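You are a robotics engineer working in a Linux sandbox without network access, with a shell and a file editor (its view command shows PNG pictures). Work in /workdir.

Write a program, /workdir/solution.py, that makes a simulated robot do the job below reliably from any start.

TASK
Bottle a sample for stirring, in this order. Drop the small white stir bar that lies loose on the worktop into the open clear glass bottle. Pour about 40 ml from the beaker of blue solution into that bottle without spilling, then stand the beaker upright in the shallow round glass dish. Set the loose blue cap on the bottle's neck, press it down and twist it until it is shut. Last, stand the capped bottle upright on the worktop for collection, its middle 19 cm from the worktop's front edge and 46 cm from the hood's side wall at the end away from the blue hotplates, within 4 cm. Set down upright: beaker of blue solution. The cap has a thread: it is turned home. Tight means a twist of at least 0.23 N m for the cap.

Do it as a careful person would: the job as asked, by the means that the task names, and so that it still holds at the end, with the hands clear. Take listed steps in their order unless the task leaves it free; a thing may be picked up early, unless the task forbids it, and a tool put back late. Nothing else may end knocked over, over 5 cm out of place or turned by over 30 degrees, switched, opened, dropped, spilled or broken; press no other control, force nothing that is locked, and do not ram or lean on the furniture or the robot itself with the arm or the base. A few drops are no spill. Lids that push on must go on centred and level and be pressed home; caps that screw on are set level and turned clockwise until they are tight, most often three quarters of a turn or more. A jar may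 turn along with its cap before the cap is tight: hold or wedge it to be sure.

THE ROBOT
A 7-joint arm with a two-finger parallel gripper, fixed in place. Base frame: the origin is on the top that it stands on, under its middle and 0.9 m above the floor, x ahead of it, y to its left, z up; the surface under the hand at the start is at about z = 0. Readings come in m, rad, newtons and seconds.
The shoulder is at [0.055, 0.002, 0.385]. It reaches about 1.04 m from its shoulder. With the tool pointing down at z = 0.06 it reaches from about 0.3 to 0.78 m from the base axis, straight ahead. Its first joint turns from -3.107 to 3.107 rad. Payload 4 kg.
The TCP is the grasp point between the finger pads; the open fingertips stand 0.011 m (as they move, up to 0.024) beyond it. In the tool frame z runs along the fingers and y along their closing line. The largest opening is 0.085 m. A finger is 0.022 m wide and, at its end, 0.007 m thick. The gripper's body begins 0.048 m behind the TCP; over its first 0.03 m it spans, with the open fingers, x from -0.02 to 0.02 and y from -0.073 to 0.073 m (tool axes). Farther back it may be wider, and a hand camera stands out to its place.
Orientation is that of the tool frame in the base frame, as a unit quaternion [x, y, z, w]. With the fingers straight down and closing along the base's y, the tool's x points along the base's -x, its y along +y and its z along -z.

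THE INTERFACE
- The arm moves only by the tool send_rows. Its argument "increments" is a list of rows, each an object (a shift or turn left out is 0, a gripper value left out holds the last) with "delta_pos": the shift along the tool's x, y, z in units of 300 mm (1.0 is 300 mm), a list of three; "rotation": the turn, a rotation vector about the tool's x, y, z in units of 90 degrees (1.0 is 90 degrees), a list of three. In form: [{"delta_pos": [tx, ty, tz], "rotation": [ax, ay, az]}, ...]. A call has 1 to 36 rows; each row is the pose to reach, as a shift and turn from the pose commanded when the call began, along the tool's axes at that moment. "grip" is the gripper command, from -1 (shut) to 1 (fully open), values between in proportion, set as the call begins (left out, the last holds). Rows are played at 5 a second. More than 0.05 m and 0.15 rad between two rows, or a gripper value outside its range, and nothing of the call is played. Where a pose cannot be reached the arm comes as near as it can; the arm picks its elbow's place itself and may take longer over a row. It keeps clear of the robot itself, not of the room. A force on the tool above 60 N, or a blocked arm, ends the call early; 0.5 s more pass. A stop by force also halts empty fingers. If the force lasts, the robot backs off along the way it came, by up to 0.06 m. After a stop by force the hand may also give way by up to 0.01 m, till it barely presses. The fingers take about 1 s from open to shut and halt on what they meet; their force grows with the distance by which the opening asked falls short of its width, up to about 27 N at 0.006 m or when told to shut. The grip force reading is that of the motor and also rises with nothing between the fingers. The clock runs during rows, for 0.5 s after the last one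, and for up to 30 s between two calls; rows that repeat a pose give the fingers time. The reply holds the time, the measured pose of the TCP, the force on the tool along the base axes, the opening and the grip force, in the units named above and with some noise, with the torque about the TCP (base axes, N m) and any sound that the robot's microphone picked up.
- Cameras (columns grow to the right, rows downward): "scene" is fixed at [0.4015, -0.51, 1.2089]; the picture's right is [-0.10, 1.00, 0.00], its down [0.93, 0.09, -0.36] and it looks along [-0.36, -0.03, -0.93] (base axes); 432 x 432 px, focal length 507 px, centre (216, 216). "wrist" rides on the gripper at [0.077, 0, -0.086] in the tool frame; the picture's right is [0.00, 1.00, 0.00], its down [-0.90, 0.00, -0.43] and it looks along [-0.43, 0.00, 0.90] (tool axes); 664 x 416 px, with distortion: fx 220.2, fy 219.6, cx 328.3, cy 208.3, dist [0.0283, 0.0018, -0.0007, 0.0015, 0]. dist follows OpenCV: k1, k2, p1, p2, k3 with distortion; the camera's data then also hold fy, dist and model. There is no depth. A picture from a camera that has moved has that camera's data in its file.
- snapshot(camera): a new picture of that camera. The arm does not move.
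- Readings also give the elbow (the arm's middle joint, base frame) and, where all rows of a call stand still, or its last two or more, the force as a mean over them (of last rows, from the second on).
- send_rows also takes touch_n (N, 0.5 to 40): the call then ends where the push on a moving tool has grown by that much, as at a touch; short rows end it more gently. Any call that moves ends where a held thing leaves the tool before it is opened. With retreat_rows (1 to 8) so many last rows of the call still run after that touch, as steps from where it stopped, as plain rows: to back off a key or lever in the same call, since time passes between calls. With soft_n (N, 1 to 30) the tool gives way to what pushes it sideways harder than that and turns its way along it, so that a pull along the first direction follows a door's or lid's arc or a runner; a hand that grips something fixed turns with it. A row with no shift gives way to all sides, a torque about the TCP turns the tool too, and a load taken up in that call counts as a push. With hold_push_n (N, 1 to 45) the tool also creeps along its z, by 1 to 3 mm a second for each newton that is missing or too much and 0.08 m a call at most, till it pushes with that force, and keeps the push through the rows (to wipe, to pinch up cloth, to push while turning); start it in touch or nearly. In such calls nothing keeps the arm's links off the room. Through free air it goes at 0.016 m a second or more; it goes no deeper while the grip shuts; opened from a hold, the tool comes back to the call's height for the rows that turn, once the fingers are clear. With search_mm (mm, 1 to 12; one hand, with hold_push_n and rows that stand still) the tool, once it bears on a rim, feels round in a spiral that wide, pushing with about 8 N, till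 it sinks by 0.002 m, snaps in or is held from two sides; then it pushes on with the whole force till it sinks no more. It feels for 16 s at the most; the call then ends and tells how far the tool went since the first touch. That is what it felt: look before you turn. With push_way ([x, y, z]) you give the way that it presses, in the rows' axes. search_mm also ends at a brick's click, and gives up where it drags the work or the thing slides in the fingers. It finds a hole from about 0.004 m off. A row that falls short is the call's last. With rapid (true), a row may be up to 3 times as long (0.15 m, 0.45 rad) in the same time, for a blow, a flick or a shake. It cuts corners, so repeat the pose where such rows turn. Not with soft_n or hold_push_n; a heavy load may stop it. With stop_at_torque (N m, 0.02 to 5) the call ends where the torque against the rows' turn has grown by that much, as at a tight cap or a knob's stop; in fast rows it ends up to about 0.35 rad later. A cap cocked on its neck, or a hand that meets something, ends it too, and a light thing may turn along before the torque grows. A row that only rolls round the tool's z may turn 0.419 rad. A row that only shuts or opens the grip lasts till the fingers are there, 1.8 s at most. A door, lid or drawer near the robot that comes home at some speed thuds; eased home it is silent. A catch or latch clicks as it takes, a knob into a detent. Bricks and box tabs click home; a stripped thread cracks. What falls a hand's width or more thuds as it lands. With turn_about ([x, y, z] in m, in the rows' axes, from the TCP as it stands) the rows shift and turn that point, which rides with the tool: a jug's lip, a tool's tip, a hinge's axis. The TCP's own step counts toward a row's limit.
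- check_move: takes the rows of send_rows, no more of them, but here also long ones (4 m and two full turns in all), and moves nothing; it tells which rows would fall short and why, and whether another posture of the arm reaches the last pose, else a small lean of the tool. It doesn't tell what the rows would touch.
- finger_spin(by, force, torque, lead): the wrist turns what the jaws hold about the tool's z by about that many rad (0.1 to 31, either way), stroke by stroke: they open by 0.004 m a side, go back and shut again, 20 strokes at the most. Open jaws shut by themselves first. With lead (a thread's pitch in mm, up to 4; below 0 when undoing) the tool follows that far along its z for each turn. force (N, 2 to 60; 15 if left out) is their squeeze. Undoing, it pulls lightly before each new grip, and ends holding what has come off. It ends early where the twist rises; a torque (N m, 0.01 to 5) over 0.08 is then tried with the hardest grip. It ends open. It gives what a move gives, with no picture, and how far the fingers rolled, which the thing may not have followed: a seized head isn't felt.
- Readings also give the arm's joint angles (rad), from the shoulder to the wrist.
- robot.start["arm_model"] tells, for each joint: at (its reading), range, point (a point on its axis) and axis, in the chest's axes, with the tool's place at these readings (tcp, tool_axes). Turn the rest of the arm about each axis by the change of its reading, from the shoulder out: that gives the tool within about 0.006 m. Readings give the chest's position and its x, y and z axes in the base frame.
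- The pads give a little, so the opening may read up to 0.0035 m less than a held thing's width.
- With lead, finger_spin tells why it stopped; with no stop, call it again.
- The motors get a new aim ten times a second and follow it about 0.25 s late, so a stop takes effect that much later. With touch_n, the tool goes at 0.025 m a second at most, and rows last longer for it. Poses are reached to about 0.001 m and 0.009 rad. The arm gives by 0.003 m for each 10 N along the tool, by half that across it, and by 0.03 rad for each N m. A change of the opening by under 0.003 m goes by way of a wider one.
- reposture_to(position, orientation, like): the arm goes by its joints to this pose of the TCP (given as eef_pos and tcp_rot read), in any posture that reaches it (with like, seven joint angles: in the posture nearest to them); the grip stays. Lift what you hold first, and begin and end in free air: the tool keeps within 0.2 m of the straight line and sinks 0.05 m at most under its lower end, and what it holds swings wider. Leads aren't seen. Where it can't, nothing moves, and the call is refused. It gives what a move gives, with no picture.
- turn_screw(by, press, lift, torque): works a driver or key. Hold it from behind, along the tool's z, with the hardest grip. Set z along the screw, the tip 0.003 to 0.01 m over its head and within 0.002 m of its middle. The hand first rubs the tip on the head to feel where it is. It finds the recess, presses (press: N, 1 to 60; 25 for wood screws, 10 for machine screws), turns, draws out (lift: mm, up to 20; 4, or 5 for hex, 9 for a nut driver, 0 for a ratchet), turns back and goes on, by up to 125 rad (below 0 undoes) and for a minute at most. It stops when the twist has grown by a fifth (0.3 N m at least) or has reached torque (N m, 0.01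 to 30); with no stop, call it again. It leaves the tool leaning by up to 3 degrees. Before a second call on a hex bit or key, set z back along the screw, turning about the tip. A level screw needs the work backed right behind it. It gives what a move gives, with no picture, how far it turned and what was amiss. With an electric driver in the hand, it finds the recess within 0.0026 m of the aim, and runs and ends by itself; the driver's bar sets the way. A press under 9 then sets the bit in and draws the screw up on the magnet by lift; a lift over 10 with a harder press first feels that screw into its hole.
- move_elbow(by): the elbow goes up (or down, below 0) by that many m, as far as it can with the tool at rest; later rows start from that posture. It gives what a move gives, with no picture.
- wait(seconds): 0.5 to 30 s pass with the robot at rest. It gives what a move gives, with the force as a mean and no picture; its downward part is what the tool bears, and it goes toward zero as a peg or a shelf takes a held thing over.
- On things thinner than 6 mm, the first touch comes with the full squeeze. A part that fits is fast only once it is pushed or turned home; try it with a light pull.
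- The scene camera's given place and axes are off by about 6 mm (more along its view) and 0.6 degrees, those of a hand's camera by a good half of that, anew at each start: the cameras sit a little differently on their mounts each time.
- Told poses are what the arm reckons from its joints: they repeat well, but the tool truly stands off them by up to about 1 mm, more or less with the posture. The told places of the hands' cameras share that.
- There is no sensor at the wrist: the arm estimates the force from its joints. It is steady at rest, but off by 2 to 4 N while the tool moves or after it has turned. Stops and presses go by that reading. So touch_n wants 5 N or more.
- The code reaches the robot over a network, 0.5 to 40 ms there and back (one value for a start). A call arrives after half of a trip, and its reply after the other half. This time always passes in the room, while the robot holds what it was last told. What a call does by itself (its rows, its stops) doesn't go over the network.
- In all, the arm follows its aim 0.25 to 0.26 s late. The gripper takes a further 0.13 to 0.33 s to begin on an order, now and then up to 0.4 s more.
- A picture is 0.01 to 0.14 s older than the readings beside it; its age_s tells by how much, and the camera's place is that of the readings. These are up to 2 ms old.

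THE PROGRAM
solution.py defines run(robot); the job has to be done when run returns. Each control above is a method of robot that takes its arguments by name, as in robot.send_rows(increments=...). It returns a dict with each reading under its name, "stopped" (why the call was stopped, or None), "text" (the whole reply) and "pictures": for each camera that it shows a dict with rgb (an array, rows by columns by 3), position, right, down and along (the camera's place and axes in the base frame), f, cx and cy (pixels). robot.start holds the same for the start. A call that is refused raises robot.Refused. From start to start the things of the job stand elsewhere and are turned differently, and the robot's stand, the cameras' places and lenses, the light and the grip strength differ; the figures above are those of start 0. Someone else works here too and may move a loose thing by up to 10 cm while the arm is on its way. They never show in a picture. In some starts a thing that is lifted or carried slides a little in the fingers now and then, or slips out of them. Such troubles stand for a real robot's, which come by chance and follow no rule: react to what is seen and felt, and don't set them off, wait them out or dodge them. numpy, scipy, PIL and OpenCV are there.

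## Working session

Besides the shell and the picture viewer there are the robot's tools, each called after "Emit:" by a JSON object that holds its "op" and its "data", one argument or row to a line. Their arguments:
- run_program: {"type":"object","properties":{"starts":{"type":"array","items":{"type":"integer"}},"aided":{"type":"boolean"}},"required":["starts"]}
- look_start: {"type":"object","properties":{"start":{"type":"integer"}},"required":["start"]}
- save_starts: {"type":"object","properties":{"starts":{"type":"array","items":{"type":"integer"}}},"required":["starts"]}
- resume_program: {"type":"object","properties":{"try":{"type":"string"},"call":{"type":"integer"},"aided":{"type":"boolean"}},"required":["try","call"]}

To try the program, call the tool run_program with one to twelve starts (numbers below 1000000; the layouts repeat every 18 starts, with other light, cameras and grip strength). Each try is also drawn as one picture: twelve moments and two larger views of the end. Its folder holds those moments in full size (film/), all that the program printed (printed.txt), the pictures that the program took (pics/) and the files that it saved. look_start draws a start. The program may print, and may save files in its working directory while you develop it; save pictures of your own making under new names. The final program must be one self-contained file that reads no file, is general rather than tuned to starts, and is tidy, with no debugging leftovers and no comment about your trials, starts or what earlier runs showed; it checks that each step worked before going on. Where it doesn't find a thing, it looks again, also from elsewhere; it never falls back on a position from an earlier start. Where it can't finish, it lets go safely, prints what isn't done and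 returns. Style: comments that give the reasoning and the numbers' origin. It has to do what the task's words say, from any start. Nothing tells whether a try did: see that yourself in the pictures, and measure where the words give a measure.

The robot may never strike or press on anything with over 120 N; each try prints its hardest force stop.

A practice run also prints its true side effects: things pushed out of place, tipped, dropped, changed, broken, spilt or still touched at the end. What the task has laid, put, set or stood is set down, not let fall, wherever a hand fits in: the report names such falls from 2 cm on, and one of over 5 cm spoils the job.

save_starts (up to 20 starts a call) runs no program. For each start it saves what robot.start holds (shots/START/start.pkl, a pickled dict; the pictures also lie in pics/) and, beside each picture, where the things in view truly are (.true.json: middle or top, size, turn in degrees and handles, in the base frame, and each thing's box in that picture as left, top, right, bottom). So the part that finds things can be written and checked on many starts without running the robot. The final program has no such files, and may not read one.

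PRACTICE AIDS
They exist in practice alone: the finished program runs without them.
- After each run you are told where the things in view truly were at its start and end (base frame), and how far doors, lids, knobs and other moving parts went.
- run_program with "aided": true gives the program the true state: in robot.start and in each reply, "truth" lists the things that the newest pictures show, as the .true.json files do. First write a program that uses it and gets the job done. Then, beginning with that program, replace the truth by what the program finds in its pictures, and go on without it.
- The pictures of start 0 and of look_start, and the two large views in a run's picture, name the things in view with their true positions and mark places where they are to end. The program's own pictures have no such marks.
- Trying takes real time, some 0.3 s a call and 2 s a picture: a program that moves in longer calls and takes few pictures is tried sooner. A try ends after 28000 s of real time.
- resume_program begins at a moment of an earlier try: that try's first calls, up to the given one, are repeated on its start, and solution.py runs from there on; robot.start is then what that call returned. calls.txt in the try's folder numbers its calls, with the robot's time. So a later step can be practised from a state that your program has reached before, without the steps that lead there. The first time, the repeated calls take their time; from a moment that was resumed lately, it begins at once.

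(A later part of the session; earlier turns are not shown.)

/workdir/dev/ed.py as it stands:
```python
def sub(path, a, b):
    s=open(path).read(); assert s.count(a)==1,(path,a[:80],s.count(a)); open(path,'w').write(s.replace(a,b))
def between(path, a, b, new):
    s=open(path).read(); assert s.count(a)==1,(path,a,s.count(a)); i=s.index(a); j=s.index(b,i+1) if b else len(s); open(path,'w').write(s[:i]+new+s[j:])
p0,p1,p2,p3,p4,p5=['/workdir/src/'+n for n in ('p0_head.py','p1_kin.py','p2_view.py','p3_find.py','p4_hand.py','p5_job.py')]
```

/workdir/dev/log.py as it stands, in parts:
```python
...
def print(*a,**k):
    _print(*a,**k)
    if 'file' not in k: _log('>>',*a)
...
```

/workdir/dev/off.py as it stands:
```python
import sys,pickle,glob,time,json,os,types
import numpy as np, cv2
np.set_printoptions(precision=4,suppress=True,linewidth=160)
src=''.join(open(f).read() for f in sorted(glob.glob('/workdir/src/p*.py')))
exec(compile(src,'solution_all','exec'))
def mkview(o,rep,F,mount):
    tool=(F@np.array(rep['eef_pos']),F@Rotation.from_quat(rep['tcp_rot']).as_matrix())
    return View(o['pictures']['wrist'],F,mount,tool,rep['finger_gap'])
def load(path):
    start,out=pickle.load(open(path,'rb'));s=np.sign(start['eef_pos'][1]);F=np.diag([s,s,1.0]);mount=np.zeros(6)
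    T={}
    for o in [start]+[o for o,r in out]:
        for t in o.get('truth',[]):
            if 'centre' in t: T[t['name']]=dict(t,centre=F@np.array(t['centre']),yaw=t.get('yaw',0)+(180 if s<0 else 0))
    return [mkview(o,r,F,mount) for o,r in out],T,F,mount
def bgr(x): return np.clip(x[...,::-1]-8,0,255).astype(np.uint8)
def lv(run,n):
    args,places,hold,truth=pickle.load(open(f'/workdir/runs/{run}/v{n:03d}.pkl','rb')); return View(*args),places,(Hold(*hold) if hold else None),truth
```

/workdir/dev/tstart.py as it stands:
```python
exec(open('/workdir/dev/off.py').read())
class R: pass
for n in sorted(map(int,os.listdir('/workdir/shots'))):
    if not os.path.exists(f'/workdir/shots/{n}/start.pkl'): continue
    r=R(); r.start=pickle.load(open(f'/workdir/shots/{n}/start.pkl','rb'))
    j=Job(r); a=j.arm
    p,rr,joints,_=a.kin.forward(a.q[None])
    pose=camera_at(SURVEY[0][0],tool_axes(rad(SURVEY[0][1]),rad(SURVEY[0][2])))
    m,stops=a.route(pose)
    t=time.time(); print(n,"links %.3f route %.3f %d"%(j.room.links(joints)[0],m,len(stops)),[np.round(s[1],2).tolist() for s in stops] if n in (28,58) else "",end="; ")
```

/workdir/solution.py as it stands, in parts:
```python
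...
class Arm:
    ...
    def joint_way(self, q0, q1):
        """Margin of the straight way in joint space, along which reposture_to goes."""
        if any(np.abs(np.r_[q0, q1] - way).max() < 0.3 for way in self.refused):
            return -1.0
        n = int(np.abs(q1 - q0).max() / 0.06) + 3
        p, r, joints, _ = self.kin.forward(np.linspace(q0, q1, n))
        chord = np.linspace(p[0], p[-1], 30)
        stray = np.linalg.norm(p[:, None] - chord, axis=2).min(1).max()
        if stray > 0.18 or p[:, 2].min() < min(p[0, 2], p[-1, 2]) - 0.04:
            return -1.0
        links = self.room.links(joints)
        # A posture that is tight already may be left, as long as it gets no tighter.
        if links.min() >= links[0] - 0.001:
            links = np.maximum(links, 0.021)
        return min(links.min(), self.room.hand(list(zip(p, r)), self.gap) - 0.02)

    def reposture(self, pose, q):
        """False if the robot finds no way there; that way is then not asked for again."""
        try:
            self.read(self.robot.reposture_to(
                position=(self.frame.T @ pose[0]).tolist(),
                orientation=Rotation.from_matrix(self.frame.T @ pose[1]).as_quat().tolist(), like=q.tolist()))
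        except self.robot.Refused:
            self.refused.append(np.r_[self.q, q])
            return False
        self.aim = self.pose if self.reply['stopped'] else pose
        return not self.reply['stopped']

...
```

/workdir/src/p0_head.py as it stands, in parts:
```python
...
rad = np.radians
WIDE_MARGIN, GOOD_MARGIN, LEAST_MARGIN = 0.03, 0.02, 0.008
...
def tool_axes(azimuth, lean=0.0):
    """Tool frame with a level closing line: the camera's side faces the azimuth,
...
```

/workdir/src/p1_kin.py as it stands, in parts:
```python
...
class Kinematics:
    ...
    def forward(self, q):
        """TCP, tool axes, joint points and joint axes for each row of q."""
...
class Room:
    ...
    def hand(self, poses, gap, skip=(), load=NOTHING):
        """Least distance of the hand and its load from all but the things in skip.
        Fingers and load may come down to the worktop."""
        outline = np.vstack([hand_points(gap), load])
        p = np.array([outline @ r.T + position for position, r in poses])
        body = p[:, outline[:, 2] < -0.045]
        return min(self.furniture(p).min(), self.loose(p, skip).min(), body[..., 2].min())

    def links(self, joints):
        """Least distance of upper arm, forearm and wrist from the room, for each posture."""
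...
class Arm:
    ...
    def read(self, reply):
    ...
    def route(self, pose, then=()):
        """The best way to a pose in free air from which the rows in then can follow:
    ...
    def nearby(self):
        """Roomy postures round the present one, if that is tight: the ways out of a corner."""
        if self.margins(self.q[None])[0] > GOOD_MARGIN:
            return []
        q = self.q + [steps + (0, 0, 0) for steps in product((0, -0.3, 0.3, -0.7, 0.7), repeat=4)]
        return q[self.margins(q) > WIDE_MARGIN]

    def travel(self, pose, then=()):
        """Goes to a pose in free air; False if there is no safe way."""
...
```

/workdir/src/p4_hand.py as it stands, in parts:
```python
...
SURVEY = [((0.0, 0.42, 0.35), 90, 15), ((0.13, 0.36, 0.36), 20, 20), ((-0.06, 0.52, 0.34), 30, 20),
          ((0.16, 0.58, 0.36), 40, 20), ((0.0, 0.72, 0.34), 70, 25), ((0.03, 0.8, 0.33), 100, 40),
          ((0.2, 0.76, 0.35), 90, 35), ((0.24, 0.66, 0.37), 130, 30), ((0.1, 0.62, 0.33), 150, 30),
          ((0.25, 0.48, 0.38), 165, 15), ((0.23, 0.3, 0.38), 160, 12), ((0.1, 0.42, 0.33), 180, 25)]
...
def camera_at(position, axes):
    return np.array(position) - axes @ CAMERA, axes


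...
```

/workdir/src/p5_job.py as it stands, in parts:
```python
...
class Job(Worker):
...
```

```bash
cd /workdir && cat > /tmp/e.py <<'E'
exec(open('/workdir/dev/ed.py').read())
between(p1,"    def nearby(self):","    def travel(self",'''    def nearby(self):
        """Roomy postures round the present one, if that is tight: the ways out of a corner.
        None is higher than the arm is now, since the hood's ceiling has not been seen."""
        q = self.q + [steps + (0, 0, 0) for steps in product((0, -0.3, 0.3, -0.7, 0.7), repeat=4)]
        margins, top = self.margins(q), self.kin.forward(q)[2][..., 2].max(1)
        return q[(margins[0] < GOOD_MARGIN) & (margins > WIDE_MARGIN) & (top < top[0] + 0.01)]

''')
E
python3 /tmp/e.py; cat > dev/tstart2.py <<'E'
exec(open('/workdir/dev/off.py').read())
class R: pass
pose=camera_at(SURVEY[0][0],tool_axes(rad(SURVEY[0][1]),rad(SURVEY[0][2])))
for n,q1s in ((28,np.arange(0.2,2.6,0.2)),(29,-np.arange(0.2,2.9,0.2))):
  for q1 in list(q1s)+[0.642]*(n==28):
    r=R(); r.start=pickle.load(open(f'/workdir/shots/{n}/start.pkl','rb'))
    j=Job(r); a=j.arm; a.q=np.array([q1,-0.579,-0.026,1.785,0.003,1.426,2.15]); p,rr,joints,_=a.kin.forward(a.q[None]); a.pose=a.aim=(p[0],rr[0])
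    t=time.time(); m,stops=a.route(pose)
    print(n,'%.1f'%q1,np.round(p[0],2),"links %.3f hand %.3f route %.3f %d %.1fs"%(j.room.links(joints)[0],j.room.hand([a.pose],a.gap),m,len(stops),time.time()-t),[np.round(s[1],2).tolist() for s in stops][:1])
E
python3 dev/tstart2.py
```

```text
28 0.2 [0.27 0.05 0.58] links -0.038 hand 0.060 route -0.007 2 0.8s [[0.9, -1.28, 0.27, 2.08, 0.0, 1.43, 2.15]]
28 0.4 [0.25 0.09 0.58] links -0.034 hand 0.060 route 0.012 2 1.1s [[1.1, -1.28, 0.27, 2.08, 0.0, 1.43, 2.15]]
28 0.6 [0.23 0.13 0.58] links -0.032 hand 0.060 route 0.021 2 1.1s [[1.3, -0.58, 0.27, 1.78, 0.0, 1.43, 2.15]]
28 0.8 [0.2  0.16 0.58] links -0.028 hand 0.060 route 0.021 2 1.2s [[1.5, -0.58, 0.27, 1.78, 0.0, 1.43, 2.15]]
28 1.0 [0.17 0.18 0.58] links -0.018 hand 0.060 route 0.021 1 0.1s [[1.3, 0.3, -0.58, 2.22, 0.52, 0.47, -0.71]]
28 1.2 [0.13 0.2  0.58] links 0.015 hand 0.049 route 0.021 1 0.1s [[1.3, 0.3, -0.58, 2.22, 0.52, 0.47, -0.71]]
28 1.4 [0.09 0.21 0.58] links 0.056 hand 0.022 route -0.001 2 0.5s [[1.73, 0.86, 0.22, 1.0, -0.18, 1.03, 0.04]]
28 1.6 [0.05 0.21 0.58] links 0.089 hand 0.006 route -0.033 2 0.4s [[1.97, 0.96, 0.84, 1.02, -0.75, 1.16, 0.33]]
28 1.8 [0.   0.21 0.58] links 0.077 hand -0.003 route -0.041 0 0.5s []
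28 2.0 [-0.04  0.19  0.58] links 0.065 hand -0.025 route -0.043 0 0.4s []
28 2.2 [-0.07  0.17  0.58] links 0.055 hand -0.026 route -0.044 0 0.5s []
28 2.4 [-0.1   0.14  0.58] links 0.047 hand -0.010 route -0.044 0 0.4s []
28 0.6 [0.23 0.13 0.58] links -0.029 hand 0.060 route 0.021 2 1.1s [[1.34, -0.58, 0.27, 1.78, 0.0, 1.43, 2.15]]
29 -0.2 [-0.27  0.03  0.58] links -0.066 hand -0.023 route -0.045 2 0.9s [[0.5, -1.28, 0.27, 2.08, 0.0, 1.43, 2.15]]
29 -0.4 [-0.26  0.08  0.58] links -0.068 hand -0.024 route -0.044 2 0.8s [[-0.1, -0.88, 0.67, 2.08, 0.0, 1.43, 2.15]]
29 -0.6 [-0.24  0.11  0.58] links -0.073 hand -0.025 route -0.040 0 0.5s []
29 -0.8 [-0.21  0.15  0.58] links -0.070 hand -0.025 route -0.040 0 0.5s []
29 -1.0 [-0.18  0.18  0.58] links -0.062 hand -0.023 route -0.040 0 0.5s []
29 -1.2 [-0.14  0.2   0.58] links -0.051 hand -0.023 route -0.044 2 0.5s [[-0.9, -0.28, 0.67, 1.78, 0.0, 1.43, 2.15]]
29 -1.4 [-0.1   0.21  0.58] links -0.040 hand -0.025 route -0.046 0 0.5s []
29 -1.6 [-0.06  0.21  0.58] links -0.027 hand -0.024 route -0.040 0 0.5s []
29 -1.8 [-0.02  0.21  0.58] links -0.046 hand -0.011 route -0.052 0 0.6s []
29 -2.0 [0.02 0.2  0.58] links -0.057 hand 0.003 route -0.061 0 0.8s []
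29 -2.2 [0.06 0.18 0.58] links -0.068 hand 0.016 route -0.073 1 0.7s [[-0.74, 0.7, 1.58, 2.27, -1.13, 1.0, 1.39]]
29 -2.4 [0.09 0.15 0.58] links -0.067 hand 0.029 route -0.077 1 1.3s [[-0.74, 0.7, 1.58, 2.27, -1.13, 1.0, 1.39]]
29 -2.6 [0.12 0.12 0.58] links -0.068 hand 0.040 route -0.070 0 0.6s []
29 -2.8 [0.14 0.08 0.58] links -0.072 hand 0.049 route -0.084 0 1.0s []
```

```bash
cd /workdir && cat > /tmp/e.py <<'E'
exec(open('/workdir/dev/ed.py').read())
between(p1,"        links = self.room.links(joints)\n","    def reposture(self",'''        links, poses = self.room.links(joints), list(zip(p, r))
        hand = [self.room.hand(part, self.gap) - 0.02 for part in (poses, poses[:1])]
        # A posture that is tight already may be left, as long as it gets no tighter.
        return min(max(least, GOOD_MARGIN + 0.001) if least > first - 0.001 else least
                   for least, first in ((links.min(), links[0]), hand))

''')
sub(p1,"        return q[(margins[0] < GOOD_MARGIN) & (margins > WIDE_MARGIN) & (top < top[0] + 0.01)]\n",
"""        tight = min(margins[0], self.room.hand([self.aim], self.gap) - 0.02) < GOOD_MARGIN
        return q[tight & (margins > WIDE_MARGIN) & (top < top[0] + 0.01)]
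""")
E
python3 /tmp/e.py; python3 dev/tstart2.py | cut -c1-75; python3 dev/tstart.py | tr ';' '\n' | awk '$5<0.02'; cat src/p*.py dev/log.py > solution.py; python3 -c "import ast;ast.parse(open('solution.py').read())"; rm -f log.txt
```

```text
28 0.2 [0.27 0.05 0.58] links -0.038 hand 0.060 route -0.007 2 1.0s [[0.9, 
28 0.4 [0.25 0.09 0.58] links -0.034 hand 0.060 route 0.012 2 1.2s [[1.1, -
28 0.6 [0.23 0.13 0.58] links -0.032 hand 0.060 route 0.021 2 1.3s [[1.3, -
28 0.8 [0.2  0.16 0.58] links -0.028 hand 0.060 route 0.021 2 1.4s [[1.5, -
28 1.0 [0.17 0.18 0.58] links -0.018 hand 0.060 route 0.021 1 0.1s [[1.3, 0
28 1.2 [0.13 0.2  0.58] links 0.015 hand 0.049 route 0.021 1 0.1s [[1.3, 0.
28 1.4 [0.09 0.21 0.58] links 0.056 hand 0.022 route 0.021 2 1.4s [[1.4, -0
28 1.6 [0.05 0.21 0.58] links 0.089 hand 0.006 route 0.021 2 1.4s [[1.6, -0
28 1.8 [0.   0.21 0.58] links 0.077 hand -0.003 route 0.021 2 1.5s [[1.8, -
28 2.0 [-0.04  0.19  0.58] links 0.065 hand -0.025 route 0.021 2 1.4s [[2.0
28 2.2 [-0.07  0.17  0.58] links 0.055 hand -0.026 route 0.020 2 1.7s [[2.2
28 2.4 [-0.1   0.14  0.58] links 0.047 hand -0.010 route -0.039 2 2.0s [[2.
28 0.6 [0.23 0.13 0.58] links -0.029 hand 0.060 route 0.021 2 1.3s [[1.34, 
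29 -0.2 [-0.27  0.03  0.58] links -0.066 hand -0.023 route -0.045 2 1.1s [[
29 -0.4 [-0.26  0.08  0.58] links -0.068 hand -0.024 route -0.032 2 1.4s [[
29 -0.6 [-0.24  0.11  0.58] links -0.073 hand -0.025 route 0.021 1 0.2s [[-
29 -0.8 [-0.21  0.15  0.58] links -0.070 hand -0.025 route -0.031 2 0.9s [[
29 -1.0 [-0.18  0.18  0.58] links -0.062 hand -0.023 route -0.040 0 0.7s []
29 -1.2 [-0.14  0.2   0.58] links -0.051 hand -0.023 route -0.044 2 0.5s [[
29 -1.4 [-0.1   0.21  0.58] links -0.040 hand -0.025 route 0.021 2 0.5s [[-
29 -1.6 [-0.06  0.21  0.58] links -0.027 hand -0.024 route -0.031 2 0.8s [[
29 -1.8 [-0.02  0.21  0.58] links -0.046 hand -0.011 route -0.052 0 0.7s []
29 -2.0 [0.02 0.2  0.58] links -0.057 hand 0.003 route -0.061 0 0.8s []
29 -2.2 [0.06 0.18 0.58] links -0.068 hand 0.016 route -0.073 1 0.7s [[-0.7
29 -2.4 [0.09 0.15 0.58] links -0.067 hand 0.029 route -0.077 1 1.5s [[-0.7
29 -2.6 [0.12 0.12 0.58] links -0.068 hand 0.040 route -0.070 0 0.7s []
29 -2.8 [0.14 0.08 0.58] links -0.072 hand 0.049 route -0.084 0 1.1s []
 
```

Emit:
{"op": "run_program", "data": {
  "starts": [28,58,20,37,27,29,30,33,35,19],
  "aided": true
}}

```text
start 28: the program ran to its end; ended at 515 s after 286 calls; force stops 0; side effects: none; picture: runs/035_start28/film.png
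truly, at the start (base frame, m): long stir bar middle [-0.025, 0.327, 0.005], turned 109.0 degrees; sample bottle middle [-0.013, 0.495, 0.068], turned -111.0 degrees; beaker of blue solution middle [0.129, 0.615, 0.038], turned -22.0 degrees; glass dish middle [0.078, 0.809, 0.007], turned -161.0 degrees; hood worktop front top [0.015, 0.41, 0.0], turned -90.0 degrees
truly, at the end (base frame, m): sample bottle middle [0.021, 0.605, 0.068], turned -44.0 degrees; beaker of blue solution middle [0.077, 0.809, 0.042], turned -88.0 degrees; glass dish middle [0.078, 0.809, 0.007], turned -161.0 degrees; hood worktop front top [0.015, 0.41, 0.0], turned -90.0 degrees; cap middle [0.021, 0.605, 0.129], turned -95.0 degrees; teaspoon middle [0.18, 0.75, 0.007], turned -85.0 degrees; conical flask middle [0.21, 0.38, 0.073], turned -90.0 degrees; jar lid middle [0.31, 0.775, 0.09], turned -90.0 degrees; digital scale tare button middle [0.174, 0.865, 0.019], slid to -0.0 (shut 0.0, open 0.002); sponge middle [0.325, 0.635, 0.016]; salt jar middle [0.31, 0.775, 0.047], turned -90.0 degrees; cork ring middle [0.335, 0.52, 0.015], turned -90.0 degrees; small funnel middle [0.33, 0.38, 0.048], turned -90.0 degrees; lab beaker middle [0.21, 0.26, 0.048], turned -50.0 degrees; digital scale middle [0.26, 0.92, 0.009], turned -90.0 degrees
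truly, parts that move: water valve turns from 0 (shut) to 180 (open) degrees: 0 at the start, 0 to 0 on the way, 0 at the end; digital scale tare button slides from 0 (shut) to 2 (open) mm: -0 at the start, -0 to -0 on the way, -0 at the end; hood fan switch turns from -11 (shut) to 11 (open) degrees: 11 at the start, 11 to 11 on the way, 11 at the end; hood light switch turns from -11 (shut) to 11 (open) degrees: 11 at the start, 11 to 11 on the way, 11 at the end; dial turns from 0 (shut) to 355 (open) degrees: 0 at the start, 0 to 0 on the way, 0 at the end; nitrogen valve turns from 0 (shut) to 180 (open) degrees: 0 at the start, 0 to 0 on the way, 0 at the end
Next: drop the stir bar into the bottle.
Next: pour 40 ml into the bottle.
Next: stand the beaker in the dish.
Trouble: there is no clear way to the dish with the beaker.
Next: stand the beaker in the dish.
Next: set the cap on the bottle.
Next: tighten the cap.
Next: stand the bottle at its place.
Next: see that bottle and bar are at rest.
Done, with 42 ml poured.
clock 507.6 looks 73 real 1488 cpu 77

start 58: the program ran to its end; ended at 1134 s after 522 calls; force stops 0; side effects: sash is still touched; pressed on sash with the arm or base; picture: runs/035_start58/film.png
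truly, at the start (base frame, m): long stir bar middle [-0.01, 0.355, 0.005], turned -154.0 degrees; sample bottle middle [0.022, 0.483, 0.068], turned 29.0 degrees; beaker of blue solution middle [0.055, 0.814, 0.038], turned -81.0 degrees; glass dish middle [-0.061, 0.796, 0.007], turned 148.0 degrees; hood worktop front top [0.015, 0.41, 0.0], turned -90.0 degrees
truly, at the end (base frame, m): long stir bar middle [-0.01, 0.355, 0.005], turned -154.0 degrees; sample bottle middle [0.022, 0.483, 0.068], turned 29.0 degrees; beaker of blue solution middle [0.055, 0.814, 0.038], turned -81.0 degrees; glass dish middle [-0.061, 0.796, 0.007], turned 148.0 degrees; hood worktop front top [0.015, 0.41, 0.0], turned -90.0 degrees; conical flask middle [0.21, 0.38, 0.073], turned -90.0 degrees
Trouble: not found: beaker, dish, bottle, cap, bar.
Trouble: not found: beaker, dish, bottle, cap, bar.
Trouble: not found: beaker, dish, bottle, cap, bar.
Trouble: not found: beaker, dish, bottle, cap, bar.
Trouble: not found: beaker, dish, bottle, cap, bar.
Trouble: not found: beaker, dish, bottle, cap, bar.
Trouble: not found: beaker, dish, bottle, cap, bar.
Trouble: not found: beaker, dish, bottle, cap, bar.
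Trouble: not found: beaker, dish, bottle, cap, bar.
Trouble: not found: beaker, dish, bottle, cap, bar.
Trouble: not found: beaker, dish, bottle, cap, bar.
Trouble: not found: beaker, dish, bottle, cap, bar.
Not done: drop the stir bar into the bottle; pour 40 ml into the bottle; stand the beaker in the dish; set the cap on the bottle; tighten the cap; stand the bottle at its place; see that bottle and bar are at rest.
clock 1134.0 looks 0 real 1843 cpu 223

start 20: the program ran to its end; ended at 637 s after 350 calls; force stops 0; side effects: none; picture: runs/035_start20/film.png
truly, at the start (base frame, m): sample bottle middle [0.007, 0.481, 0.068], turned -127.0 degrees; beaker of blue solution middle [0.001, 0.674, 0.038], turned -105.0 degrees; glass dish middle [0.059, 0.806, 0.007], turned 95.0 degrees; hood worktop front top [0.015, 0.36, 0.0], turned -90.0 degrees; test tube middle [0.458, 0.358, 0.079], turned 107.0 degrees; test tube middle [0.458, 0.419, 0.079], turned 119.0 degrees; test tube middle [0.454, 0.449, 0.079], turned 158.0 degrees; test tube middle [0.488, 0.328, 0.079], turned 144.0 degrees; measuring cylinder middle [0.47, 0.22, 0.125], turned -90.0 degrees; bottle cap middle [0.45, 0.565, 0.127], turned -104.0 degrees; test tube middle [0.49, 0.388, 0.079], turned 108.0 degrees; conical flask middle [0.21, 0.33, 0.073], turned -90.0 degrees; test tube middle [0.454, 0.479, 0.079], turned 158.0 degrees; test tube middle [0.49, 0.449, 0.079], turned 120.0 degrees; small funnel middle [0.33, 0.33, 0.048], turned -90.0 degrees
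truly, at the end (base frame, m): sample bottle middle [0.022, 0.554, 0.068], turned -37.0 degrees; beaker of blue solution middle [0.06, 0.805, 0.042], turned -125.0 degrees; glass dish middle [0.059, 0.806, 0.007], turned 95.0 degrees; hood worktop front top [0.015, 0.36, 0.0], turned -90.0 degrees; cap middle [0.022, 0.554, 0.129], turned -73.0 degrees; teaspoon middle [0.18, 0.7, 0.007], turned -85.0 degrees; conical flask middle [0.21, 0.33, 0.073], turned -90.0 degrees; digital scale tare button middle [0.174, 0.815, 0.019], slid to -0.0 (shut 0.0, open 0.002); sponge middle [0.325, 0.585, 0.016]; salt jar middle [0.31, 0.725, 0.047], turned -90.0 degrees; cork ring middle [0.335, 0.47, 0.015], turned -90.0 degrees; small funnel middle [0.33, 0.33, 0.048], turned -90.0 degrees; lab beaker middle [0.21, 0.21, 0.048], turned -50.0 degrees; bottle cap middle [0.45, 0.565, 0.127], turned -104.0 degrees; digital scale middle [0.26, 0.87, 0.009], turned -90.0 degrees
truly, parts that move: water valve turns from 0 (shut) to 180 (open) degrees: 0 at the start, 0 to 0 on the way, 0 at the end; digital scale tare button slides from 0 (shut) to 2 (open) mm: -0 at the start, -0 to -0 on the way, -0 at the end; hood fan switch turns from -11 (shut) to 11 (open) degrees: 11 at the start, 11 to 11 on the way, 11 at the end; hood light switch turns from -11 (shut) to 11 (open) degrees: 11 at the start, 11 to 11 on the way, 11 at the end; dial turns from 0 (shut) to 355 (open) degrees: 0 at the start, 0 to 0 on the way, 0 at the end; nitrogen valve turns from 0 (shut) to 180 (open) degrees: 0 at the start, 0 to 0 on the way, 0 at the end
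Next: drop the stir bar into the bottle.
Next: pour 40 ml into the bottle.
Next: stand the beaker in the dish.
Next: set the cap on the bottle.
Next: tighten the cap.
Next: stand the bottle at its place.
Next: see that bottle and bar are at rest.
Done, with 41 ml poured.
clock 628.9 looks 70 real 1241 cpu 49

start 37: the program ran to its end; ended at 531 s after 300 calls; force stops 0; side effects: none; picture: runs/035_start37/film.png
truly, at the start (base frame, m): long stir bar middle [-0.082, 0.492, 0.005], turned -10.0 degrees; sample bottle middle [-0.009, 0.526, 0.068], turned -105.0 degrees; beaker of blue solution middle [0.111, 0.511, 0.038], turned -162.0 degrees; glass dish middle [0.031, 0.893, 0.007], turned -13.0 degrees; hood worktop front top [0.015, 0.41, 0.0], turned -90.0 degrees
truly, at the end (base frame, m): sample bottle middle [0.021, 0.604, 0.068], turned -93.0 degrees; beaker of blue solution middle [0.032, 0.892, 0.042], turned -61.0 degrees; glass dish middle [0.031, 0.893, 0.007], turned -13.0 degrees; hood worktop front top [0.015, 0.41, 0.0], turned -90.0 degrees; cap middle [0.021, 0.604, 0.129], turned -150.0 degrees; teaspoon middle [0.18, 0.75, 0.007], turned -85.0 degrees; conical flask middle [0.21, 0.38, 0.073], turned -90.0 degrees; jar lid middle [0.31, 0.775, 0.09], turned -90.0 degrees; digital scale tare button middle [0.174, 0.865, 0.019], slid to -0.0 (shut 0.0, open 0.002); sponge middle [0.325, 0.635, 0.016]; salt jar middle [0.31, 0.775, 0.047], turned -90.0 degrees; cork ring middle [0.335, 0.52, 0.015], turned -90.0 degrees; small funnel middle [0.33, 0.38, 0.048], turned -90.0 degrees; lab beaker middle [0.21, 0.26, 0.048], turned -50.0 degrees; digital scale middle [0.26, 0.92, 0.009], turned -90.0 degrees
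truly, parts that move: water valve turns from 0 (shut) to 180 (open) degrees: 0 at the start, 0 to 0 on the way, 0 at the end; digital scale tare button slides from 0 (shut) to 2 (open) mm: -0 at the start, -0 to -0 on the way, -0 at the end; hood fan switch turns from -11 (shut) to 11 (open) degrees: 11 at the start, 11 to 11 on the way, 11 at the end; hood light switch turns from -11 (shut) to 11 (open) degrees: 11 at the start, 11 to 11 on the way, 11 at the end; dial turns from 0 (shut) to 355 (open) degrees: 0 at the start, 0 to 0 on the way, 0 at the end; nitrogen valve turns from 0 (shut) to 180 (open) degrees: 0 at the start, 0 to 0 on the way, 0 at the end
Next: drop the stir bar into the bottle.
Next: pour 40 ml into the bottle.
Trouble: the level in the beaker cannot be read.
Next: pour 40 ml into the bottle.
Next: stand the beaker in the dish.
Next: set the cap on the bottle.
Next: tighten the cap.
Next: stand the bottle at its place.
Next: see that bottle and bar are at rest.
Done, with 41 ml poured.
clock 522.9 looks 76 real 1143 cpu 73

start 27: the program ran to its end; ended at 492 s after 251 calls; force stops 0; side effects: none; picture: runs/035_start27/film.png
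truly, at the start (base frame, m): long stir bar middle [-0.042, 0.43, 0.005], turned 139.0 degrees; sample bottle middle [0.004, 0.521, 0.068], turned -77.0 degrees; beaker of blue solution middle [0.101, 0.506, 0.038], turned -7.0 degrees; glass dish middle [0.038, 0.781, 0.007], turned 53.0 degrees; hood worktop front top [0.015, 0.41, 0.0], turned -90.0 degrees; conical flask middle [0.21, 0.38, 0.073], turned -90.0 degrees; test tube middle [0.458, 0.408, 0.079], turned 107.0 degrees; lab beaker middle [0.21, 0.26, 0.048], turned -50.0 degrees; small funnel middle [0.33, 0.38, 0.048], turned -90.0 degrees; test tube middle [0.458, 0.468, 0.079], turned 119.0 degrees; test tube middle [0.454, 0.499, 0.079], turned 158.0 degrees; measuring cylinder middle [0.47, 0.27, 0.125], turned -90.0 degrees; test tube middle [0.488, 0.378, 0.079], turned 144.0 degrees; bottle cap middle [0.45, 0.615, 0.127], turned -104.0 degrees; test tube middle [0.454, 0.529, 0.079], turned 158.0 degrees; test tube middle [0.49, 0.438, 0.079], turned 108.0 degrees
truly, at the end (base frame, m): sample bottle middle [0.021, 0.603, 0.068], turned 30.0 degrees; beaker of blue solution middle [0.037, 0.779, 0.042], turned -31.0 degrees; glass dish middle [0.038, 0.781, 0.007], turned 53.0 degrees; hood worktop front top [0.015, 0.41, 0.0], turned -90.0 degrees; cap middle [0.021, 0.603, 0.129], turned -55.0 degrees; teaspoon middle [0.18, 0.75, 0.007], turned -85.0 degrees; conical flask middle [0.21, 0.38, 0.073], turned -90.0 degrees; jar lid middle [0.31, 0.775, 0.09], turned -90.0 degrees; digital scale tare button middle [0.174, 0.865, 0.019], slid to -0.0 (shut 0.0, open 0.002); sponge middle [0.325, 0.635, 0.016]; salt jar middle [0.31, 0.775, 0.047], turned -90.0 degrees; cork ring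 middle [0.335, 0.52, 0.015], turned -90.0 degrees; small funnel middle [0.33, 0.38, 0.048], turned -90.0 degrees; lab beaker middle [0.21, 0.26, 0.048], turned -50.0 degrees; digital scale middle [0.26, 0.92, 0.009], turned -90.0 degrees
truly, parts that move: water valve turns from 0 (shut) to 180 (open) degrees: 0 at the start, 0 to 0 on the way, 0 at the end; digital scale tare button slides from 0 (shut) to 2 (open) mm: -0 at the start, -0 to -0 on the way, -0 at the end; hood fan switch turns from -11 (shut) to 11 (open) degrees: 11 at the start, 11 to 11 on the way, 11 at the end; hood light switch turns from -11 (shut) to 11 (open) degrees: 11 at the start, 11 to 11 on the way, 11 at the end; dial turns from 0 (shut) to 355 (open) degrees: 0 at the start, 0 to 0 on the way, 0 at the end; nitrogen valve turns from 0 (shut) to 180 (open) degrees: 0 at the start, 0 to 0 on the way, 0 at the end
Next: drop the stir bar into the bottle.
Next: pour 40 ml into the bottle.
Next: stand the beaker in the dish.
Next: set the cap on the bottle.
Next: tighten the cap.
Next: stand the bottle at its place.
Next: see that bottle and bar are at rest.
Done, with 40 ml poured.
clock 484.3 looks 54 real 1205 cpu 74

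start 29: the program ran to its end; ended at 484 s after 257 calls; force stops 0; side effects: none; picture: runs/035_start29/film.png
truly, at the start (base frame, m): long stir bar middle [0.08, -0.426, 0.005], turned 13.0 degrees; sample bottle middle [-0.007, -0.512, 0.068], turned -163.0 degrees; beaker of blue solution middle [0.079, -0.707, 0.038], turned -174.0 degrees; glass dish middle [-0.036, -0.869, 0.007], turned 95.0 degrees; hood worktop front top [-0.015, -0.41, 0.0], turned 90.0 degrees
truly, at the end (base frame, m): sample bottle middle [-0.02, -0.604, 0.068], turned -86.0 degrees; beaker of blue solution middle [-0.035, -0.869, 0.042], turned 59.0 degrees; glass dish middle [-0.036, -0.869, 0.007], turned 95.0 degrees; hood worktop front top [-0.015, -0.41, 0.0], turned 90.0 degrees; cap middle [-0.02, -0.604, 0.129], turned 95.0 degrees; teaspoon middle [-0.18, -0.75, 0.007], turned 95.0 degrees; conical flask middle [-0.21, -0.38, 0.073], turned 90.0 degrees; digital scale tare button middle [-0.174, -0.865, 0.019], slid to -0.0 (shut 0.0, open 0.002); salt jar middle [-0.31, -0.775, 0.047], turned 90.0 degrees; lab beaker middle [-0.21, -0.26, 0.048], turned 130.0 degrees; digital scale middle [-0.26, -0.92, 0.009], turned 90.0 degrees
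truly, parts that move: water valve turns from 0 (shut) to 180 (open) degrees: 0 at the start, 0 to 0 on the way, 0 at the end; digital scale tare button slides from 0 (shut) to 2 (open) mm: -0 at the start, -0 to -0 on the way, -0 at the end; hood fan switch turns from -11 (shut) to 11 (open) degrees: 11 at the start, 11 to 11 on the way, 11 at the end; hood light switch turns from -11 (shut) to 11 (open) degrees: 11 at the start, 11 to 11 on the way, 11 at the end; dial turns from 0 (shut) to 355 (open) degrees: 0 at the start, 0 to 0 on the way, 0 at the end; nitrogen valve turns from 0 (shut) to 180 (open) degrees: 0 at the start, 0 to 0 on the way, 0 at the end
Next: drop the stir bar into the bottle.
Next: pour 40 ml into the bottle.
Next: stand the beaker in the dish.
Next: set the cap on the bottle.
Next: tighten the cap.
Next: stand the bottle at its place.
Next: see that bottle and bar are at rest.
Done, with 42 ml poured.
clock 475.5 looks 56 real 1033 cpu 43

start 30: the program ran to its end; ended at 680 s after 349 calls; force stops 0; side effects: none; picture: runs/035_start30/film.png
truly, at the start (base frame, m): long stir bar middle [0.091, -0.365, 0.005], turned 3.0 degrees; sample bottle middle [0.013, -0.538, 0.068], turned 111.0 degrees; beaker of blue solution middle [0.076, -0.695, 0.038], turned -34.0 degrees; glass dish middle [0.073, -0.817, 0.009], turned 50.0 degrees; hood worktop front top [-0.015, -0.41, 0.0], turned 90.0 degrees; conical flask middle [-0.21, -0.38, 0.073], turned 90.0 degrees; lab beaker middle [-0.21, -0.26, 0.048], turned 130.0 degrees; beaker of water middle [-0.21, -0.15, 0.048], turned 90.0 degrees; small funnel middle [-0.33, -0.38, 0.048], turned 90.0 degrees; kitchen tongs middle [-0.35, -0.174, 0.015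], turned 90.0 degrees
truly, at the end (base frame, m): sample bottle middle [-0.021, -0.605, 0.068], turned -34.0 degrees; beaker of blue solution middle [0.073, -0.816, 0.043], turned 57.0 degrees; glass dish middle [0.073, -0.817, 0.008], turned 50.0 degrees; hood worktop front top [-0.015, -0.41, 0.0], turned 90.0 degrees; cap middle [-0.021, -0.605, 0.129], turned -127.0 degrees; teaspoon middle [-0.18, -0.75, 0.007], turned 95.0 degrees; conical flask middle [-0.21, -0.38, 0.073], turned 90.0 degrees; digital scale tare button middle [-0.174, -0.865, 0.019], slid to -0.0 (shut 0.0, open 0.002); sponge middle [-0.325, -0.635, 0.016]; small funnel middle [-0.33, -0.38, 0.048], turned 90.0 degrees; lab beaker middle [-0.21, -0.26, 0.048], turned 130.0 degrees; digital scale middle [-0.26, -0.92, 0.009], turned 90.0 degrees
truly, parts that move: water valve turns from 0 (shut) to 180 (open) degrees: 0 at the start, 0 to 0 on the way, 0 at the end; digital scale tare button slides from 0 (shut) to 2 (open) mm: -0 at the start, -0 to -0 on the way, -0 at the end; hood fan switch turns from -11 (shut) to 11 (open) degrees: 11 at the start, 11 to 11 on the way, 11 at the end; hood light switch turns from -11 (shut) to 11 (open) degrees: 11 at the start, 11 to 11 on the way, 11 at the end; dial turns from 0 (shut) to 355 (open) degrees: 0 at the start, 0 to 0 on the way, 0 at the end; nitrogen valve turns from 0 (shut) to 180 (open) degrees: 0 at the start, 0 to 0 on the way, 0 at the end
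Next: drop the stir bar into the bottle.
Next: pour 40 ml into the bottle.
Next: stand the beaker in the dish.
Next: set the cap on the bottle.
Next: tighten the cap.
Next: stand the bottle at its place.
Next: see that bottle and bar are at rest.
Done, with 39 ml poured.
clock 671.9 looks 67 real 1760 cpu 51

start 33: the program ran to its end; ended at 399 s after 232 calls; force stops 0; side effects: none; picture: runs/035_start33/film.png
truly, at the start (base frame, m): long stir bar middle [-0.015, -0.239, 0.005], turned 19.0 degrees; sample bottle middle [0.011, -0.524, 0.068], turned -166.0 degrees; beaker of blue solution middle [0.086, -0.653, 0.039], turned 54.0 degrees; glass dish middle [0.061, -0.772, 0.007], turned -37.0 degrees; hood worktop front top [-0.015, -0.41, 0.0], turned 90.0 degrees; conical flask middle [-0.21, -0.38, 0.073], turned 90.0 degrees; lab beaker middle [-0.21, -0.26, 0.048], turned 130.0 degrees
truly, at the end (base frame, m): sample bottle middle [-0.019, -0.605, 0.068], turned 89.0 degrees; beaker of blue solution middle [0.061, -0.772, 0.042], turned 30.0 degrees; glass dish middle [0.061, -0.772, 0.007], turned -37.0 degrees; hood worktop front top [-0.015, -0.41, 0.0], turned 90.0 degrees; cap middle [-0.019, -0.605, 0.129], turned -88.0 degrees; teaspoon middle [-0.18, -0.75, 0.007], turned 95.0 degrees; conical flask middle [-0.21, -0.38, 0.073], turned 90.0 degrees; jar lid middle [-0.31, -0.775, 0.09], turned 90.0 degrees; digital scale tare button middle [-0.174, -0.865, 0.019], slid to -0.0 (shut 0.0, open 0.002); sponge middle [-0.325, -0.635, 0.016]; salt jar middle [-0.31, -0.775, 0.047], turned 90.0 degrees; cork ring middle [-0.335, -0.52, 0.015], turned 90.0 degrees; small funnel middle [-0.33, -0.38, 0.048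], turned 90.0 degrees; lab beaker middle [-0.21, -0.26, 0.048], turned 130.0 degrees; bottle cap middle [-0.45, -0.615, 0.127], turned 76.0 degrees; digital scale middle [-0.26, -0.92, 0.009], turned 90.0 degrees
truly, parts that move: water valve turns from 0 (shut) to 180 (open) degrees: 0 at the start, 0 to 0 on the way, 0 at the end; digital scale tare button slides from 0 (shut) to 2 (open) mm: -0 at the start, -0 to -0 on the way, -0 at the end; hood fan switch turns from -11 (shut) to 11 (open) degrees: 11 at the start, 11 to 11 on the way, 11 at the end; dial turns from 0 (shut) to 355 (open) degrees: 0 at the start, 0 to 0 on the way, 0 at the end; nitrogen valve turns from 0 (shut) to 180 (open) degrees: 0 at the start, 0 to 0 on the way, 0 at the end; hood light switch turns from -11 (shut) to 11 (open) degrees: 11 at the start, 11 to 11 on the way, 11 at the end
Next: drop the stir bar into the bottle.
Next: pour 40 ml into the bottle.
Next: stand the beaker in the dish.
Next: set the cap on the bottle.
Next: tighten the cap.
Next: stand the bottle at its place.
Next: see that bottle and bar are at rest.
Done, with 41 ml poured.
clock 390.7 looks 58 real 797 cpu 43

start 35: the program ran to its end; ended at 446 s after 247 calls; force stops 0; side effects: none; picture: runs/035_start35/film.png
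truly, at the start (base frame, m): long stir bar middle [0.036, 0.258, 0.005], turned 157.0 degrees; sample bottle middle [0.018, 0.548, 0.068], turned -179.0 degrees; beaker of blue solution middle [0.116, 0.58, 0.038], turned -82.0 degrees; glass dish middle [0.003, 0.735, 0.007], turned 39.0 degrees; hood worktop front top [0.015, 0.41, 0.0], turned -90.0 degrees; test tube middle [0.458, 0.408, 0.079], turned 107.0 degrees; measuring cylinder middle [0.47, 0.27, 0.125], turned -90.0 degrees; conical flask middle [0.21, 0.38, 0.073], turned -90.0 degrees; test tube middle [0.488, 0.378, 0.079], turned 144.0 degrees; test tube middle [0.458, 0.469, 0.079], turned 119.0 degrees; small funnel middle [0.33, 0.38, 0.048], turned -90.0 degrees; test tube middle [0.49, 0.438, 0.079], turned 108.0 degrees; test tube middle [0.454, 0.499, 0.079], turned 158.0 degrees; lab beaker middle [0.21, 0.26, 0.048], turned -50.0 degrees; test tube middle [0.454, 0.529, 0.079], turned 158.0 degrees; test tube middle [0.49, 0.499, 0.079], turned 120.0 degrees
truly, at the end (base frame, m): sample bottle middle [0.023, 0.604, 0.068], turned -77.0 degrees; beaker of blue solution middle [0.004, 0.736, 0.042], turned -86.0 degrees; glass dish middle [0.003, 0.735, 0.007], turned 39.0 degrees; hood worktop front top [0.015, 0.41, 0.0], turned -90.0 degrees; cap middle [0.023, 0.604, 0.129], turned -67.0 degrees; teaspoon middle [0.18, 0.75, 0.007], turned -85.0 degrees; conical flask middle [0.21, 0.38, 0.073], turned -90.0 degrees; jar lid middle [0.31, 0.775, 0.09], turned -90.0 degrees; digital scale tare button middle [0.174, 0.865, 0.019], slid to -0.0 (shut 0.0, open 0.002); lab beaker middle [0.21, 0.26, 0.048], turned -50.0 degrees; digital scale middle [0.26, 0.92, 0.009], turned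 -90.0 degrees
truly, parts that move: water valve turns from 0 (shut) to 180 (open) degrees: 0 at the start, 0 to 0 on the way, 0 at the end; digital scale tare button slides from 0 (shut) to 2 (open) mm: -0 at the start, -0 to -0 on the way, -0 at the end; hood fan switch turns from -11 (shut) to 11 (open) degrees: 11 at the start, 11 to 11 on the way, 11 at the end; hood light switch turns from -11 (shut) to 11 (open) degrees: 11 at the start, 11 to 11 on the way, 11 at the end; dial turns from 0 (shut) to 355 (open) degrees: 0 at the start, 0 to 0 on the way, 0 at the end; nitrogen valve turns from 0 (shut) to 180 (open) degrees: 0 at the start, 0 to 0 on the way, 0 at the end
Next: drop the stir bar into the bottle.
Next: pour 40 ml into the bottle.
Next: stand the beaker in the dish.
Next: set the cap on the bottle.
Next: tighten the cap.
Next: stand the bottle at its place.
Next: see that bottle and bar are at rest.
Done, with 41 ml poured.
clock 438.1 looks 59 real 931 cpu 71

start 19: the program ran to its end; ended at 507 s after 275 calls; force stops 0; side effects: none; picture: runs/035_start19/film.png
truly, at the start (base frame, m): long stir bar middle [-0.082, 0.492, 0.005], turned -10.0 degrees; sample bottle middle [-0.009, 0.526, 0.068], turned -105.0 degrees; beaker of blue solution middle [0.111, 0.511, 0.038], turned -162.0 degrees; glass dish middle [0.031, 0.893, 0.007], turned -13.0 degrees; hood worktop front top [0.015, 0.41, 0.0], turned -90.0 degrees; conical flask middle [0.21, 0.38, 0.073], turned -90.0 degrees; cap middle [0.01, 0.62, 0.013], turned -90.0 degrees
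truly, at the end (base frame, m): sample bottle middle [0.021, 0.604, 0.068], turned 15.0 degrees; beaker of blue solution middle [0.031, 0.895, 0.042], turned -90.0 degrees; glass dish middle [0.031, 0.893, 0.007], turned -13.0 degrees; hood worktop front top [0.015, 0.41, 0.0], turned -90.0 degrees; cap middle [0.021, 0.604, 0.129], turned -41.0 degrees; teaspoon middle [0.18, 0.75, 0.007], turned -85.0 degrees; conical flask middle [0.21, 0.38, 0.073], turned -90.0 degrees; jar lid middle [0.31, 0.775, 0.09], turned -90.0 degrees; digital scale tare button middle [0.174, 0.865, 0.019], slid to -0.0 (shut 0.0, open 0.002); sponge middle [0.325, 0.635, 0.016]; salt jar middle [0.31, 0.775, 0.047], turned -90.0 degrees; cork ring middle [0.335, 0.52, 0.015], turned -90.0 degrees; small funnel middle [0.33, 0.38, 0.048], turned -90.0 degrees; lab beaker middle [0.21, 0.26, 0.048], turned -50.0 degrees; digital scale middle [0.26, 0.92, 0.009], turned -90.0 degrees
truly, parts that move: water valve turns from 0 (shut) to 180 (open) degrees: 0 at the start, 0 to 0 on the way, 0 at the end; digital scale tare button slides from 0 (shut) to 2 (open) mm: -0 at the start, -0 to -0 on the way, -0 at the end; hood fan switch turns from -11 (shut) to 11 (open) degrees: 11 at the start, 11 to 11 on the way, 11 at the end; hood light switch turns from -11 (shut) to 11 (open) degrees: 11 at the start, 11 to 11 on the way, 11 at the end; dial turns from 0 (shut) to 355 (open) degrees: 0 at the start, 0 to 0 on the way, 0 at the end; nitrogen valve turns from 0 (shut) to 180 (open) degrees: 0 at the start, 0 to 0 on the way, 0 at the end
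Next: drop the stir bar into the bottle.
Next: pour 40 ml into the bottle.
Next: stand the beaker in the dish.
Trouble: there is no clear way to the dish with the beaker.
Next: stand the beaker in the dish.
Next: set the cap on the bottle.
Next: tighten the cap.
Next: stand the bottle at its place.
Next: see that bottle and bar are at rest.
Done, with 39 ml poured.
clock 498.9 looks 68 real 1288 cpu 78
```

```bash
cd /workdir; head -14 runs/035_start58/log.txt | cut -c1-420; head -8 runs/035_start58/calls.txt | cut -c1-300; echo; head -5 runs/035_start28/log.txt | cut -c1-300; grep -h "leant" runs/035_*/log.txt | grep -o "the [a-z ]* leant on something, up to [0-9]* N" | sort | uniq -c | sort -k1nr | head; grep -c leant runs/035_*/log.txt
```

```text
  0.0 [-0.2578, 0.274, 0.3737] az180 l0 gap 0.0851 ff 0.0 F [0.0, 0.0, 0.0] Tz 0.0 q [2.211, 0.314, -0.291, 1.604, 0.094, 1.237, 0.621]
  5.0 [-0.2356, 0.2043, 0.3701] az-99 l-26 gap 0.0851 ff 0.1 F [-2.4, -1.5, 1.9] Tz -0.18 the forearm leant on something, up to 63 N stops so far: 1 stopped: the arm was blocked (forearm on something outside); the commanded pose is now the measured one q [2.423, 0.309, -0.642, 1.803, 0.623, 1.375, 1.243]
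  8.1 [-0.2175, 0.2243, 0.3672] az-84 l-33 gap 0.0851 ff 0.0 F [-2.3, -1.6, 3.8] Tz -0.26 stops so far: 2 stopped: the arm was blocked (arm near the robot's body); the commanded pose is now the measured one q [2.485, 0.346, -0.649, 1.885, 0.787, 1.428, 1.274]
  12.4 [-0.2297, 0.2193, 0.3887] az-37 l-34 gap 0.0851 ff 0.1 F [-3.2, -1.8, 4.3] Tz -0.69 the upper arm leant on something, up to 83 N stops so far: 3 stopped: the arm was blocked (upper arm on something outside); the commanded pose is now the measured one q [2.574, 0.375, -0.838, 2.084, 1.087, 1.541, 1.454]
  15.2 [-0.211, 0.2188, 0.3633] az-58 l-30 gap 0.0851 ff 0.0 F [-4.0, -3.0, 3.0] Tz -0.36 the forearm leant on something, up to 64 N stops so far: 4 stopped: the arm was blocked (forearm on something outside); the commanded pose is now the measured one q [2.59, 0.398, -0.663, 1.958, 0.892, 1.501, 1.443]
  19.6 [-0.2103, 0.2314, 0.369] az-79 l-46 gap 0.0851 ff 0.0 F [-4.0, -0.7, 3.2] Tz -0.73 the upper arm leant on something, up to 78 N stops so far: 5 stopped: the arm was blocked (upper arm on something outside); the commanded pose is now the measured one q [2.574, 0.379, -0.703, 2.035, 0.988, 1.482, 0.984]
  22.9 [-0.2468, 0.2408, 0.3801] az-84 l-55 gap 0.0851 ff 0.1 F [-4.3, -0.7, 4.1] Tz -0.8 the upper arm leant on something, up to 84 N stops so far: 6 stopped: the arm was blocked (upper arm on something outside); the commanded pose is now the measured one q [2.573, 0.38, -0.78, 2.124, 1.194, 1.452, 0.754]
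  26.7 [-0.166, 0.2228, 0.4694] az-40 l-53 gap 0.0851 ff 0.1 F [-3.0, -2.6, 4.0] Tz -0.55 the upper arm leant on something, up to 70 N stops so far: 7 stopped: the arm was blocked (upper arm on something outside); the commanded pose is now the measured one q [2.592, 0.389, -0.956, 2.145, 1.08, 1.934, 1.047]
  29.4 [-0.1585, 0.2187, 0.4618] az-40 l-54 gap 0.0851 ff 0.1 F [-4.1, -1.9, 4.4] Tz -0.73 the upper arm leant on something, up to 80 N stops so far: 8 stopped: the arm was blocked (upper arm on something outside); the commanded pose is now the measured one q [2.576, 0.374, -0.998, 2.192, 1.065, 1.906, 1.007]
  31.8 [-0.1807, 0.2423, 0.4803] az-44 l-64 gap 0.0851 ff 0.2 F [-3.2, -2.9, 3.8] Tz -0.46 the upper arm leant on something, up to 74 N stops so far: 9 stopped: the arm was blocked (upper arm on something outside); the commanded pose is now the measured one q [2.576, 0.398, -0.929, 2.149, 1.182, 1.934, 0.904]
  34.0 [-0.1773, 0.2507, 0.4644] az-50 l-62 gap 0.0851 ff 0.0 F [-1.2, -0.1, 2.8] Tz -0.53 the upper arm leant on something, up to 103 N stops so far: 10 stopped: the arm was blocked (upper arm on something outside); the commanded pose is now the measured one q [2.597, 0.391, -0.834, 2.136, 1.161, 1.862, 0.922]
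  36.0 [-0.1774, 0.2489, 0.4642] az-62 l-63 gap 0.0851 ff 0.1 F [-3.7, -1.3, 3.8] Tz -0.79 the upper arm leant on something, up to 69 N stops so far: 11 stopped: the arm was blocked (upper arm on something outside); the commanded pose is now the measured one q [2.594, 0.393, -0.817, 2.075, 1.124, 1.869, 0.885]
  39.4 [-0.17, 0.2548, 0.4703] az-79 l-72 gap 0.0851 ff 0.0 F [-2.4, -1.2, 4.1] Tz -0.46 the upper arm leant on something, up to 83 N stops so far: 12 stopped: the arm was blocked (upper arm on something outside); the commanded pose is now the measured one q [2.58, 0.377, -0.827, 2.129, 1.157, 1.868, 0.688]
  42.2 [-0.1601, 0.2687, 0.4736] az-98 l-77 gap 0.0851 ff 0.0 F [-3.8, -0.2, 3.2] Tz -0.74 the upper arm leant on something, up to 78 N stops so far: 13 stopped: the arm was blocked (upper arm on something outside); the commanded pose is now the measured one q [2.58, 0.38, -0.791, 2.178, 1.201, 1.868, 0.545]
1 5.0 s reposture_to
2 8.1 s reposture_to
3 12.4 s reposture_to
4 15.2 s reposture_to
5 19.6 s reposture_to
6 22.9 s reposture_to
7 26.7 s reposture_to
8 29.4 s reposture_to

  0.0 [0.2267, 0.1339, 0.5787] az158 l-16 gap 0.0852 ff 0.1 F [0.0, 0.0, 0.0] Tz 0.0 q [0.642, -0.579, -0.026, 1.785, 0.003, 1.426, 2.15]
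  4.4 [0.1828, 0.1852, 0.575] az-177 l-8 gap 0.0852 ff 0.1 F [-0.2, 1.5, 0.3] Tz -0.05 the forearm leant on something, up to 9 N q [1.346, -0.579, 0.271, 1.785, 0.009, 1.424, 2.142]
  13.3 [-0.0001, 0.3677, 0.2471] az90 l15 gap 0.0852 ff 0.0 F [2.9, 2.3, 0.7] Tz 0.18 q [1.312, 0.291, -0.557, 2.222, 0.506, 0.464, -0.686]
  14.2 [0.0, 0.3678, 0.2472] az90 l15 gap 0.0852 ff 0.0 F [2.9, 2.3, 0.5] Tz 0.19 q [1.312, 0.291, -0.557, 2.222, 0.506, 0.464, -0.686]
LOOK 1
      9 the forearm leant on something, up to 101 N
      9 the forearm leant on something, up to 69 N
      9 the forearm leant on something, up to 71 N
      8 the forearm leant on something, up to 104 N
      8 the forearm leant on something, up to 107 N
      8 the forearm leant on something, up to 72 N
      8 the forearm leant on something, up to 75 N
      8 the forearm leant on something, up to 76 N
      8 the forearm leant on something, up to 96 N
      8 the upper arm leant on something, up to 78 N
runs/035_start19/log.txt:0
runs/035_start20/log.txt:0
runs/035_start27/log.txt:0
runs/035_start28/log.txt:1
runs/035_start29/log.txt:0
runs/035_start30/log.txt:0
runs/035_start33/log.txt:0
runs/035_start35/log.txt:0
runs/035_start37/log.txt:0
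runs/035_start58/log.txt:493
```

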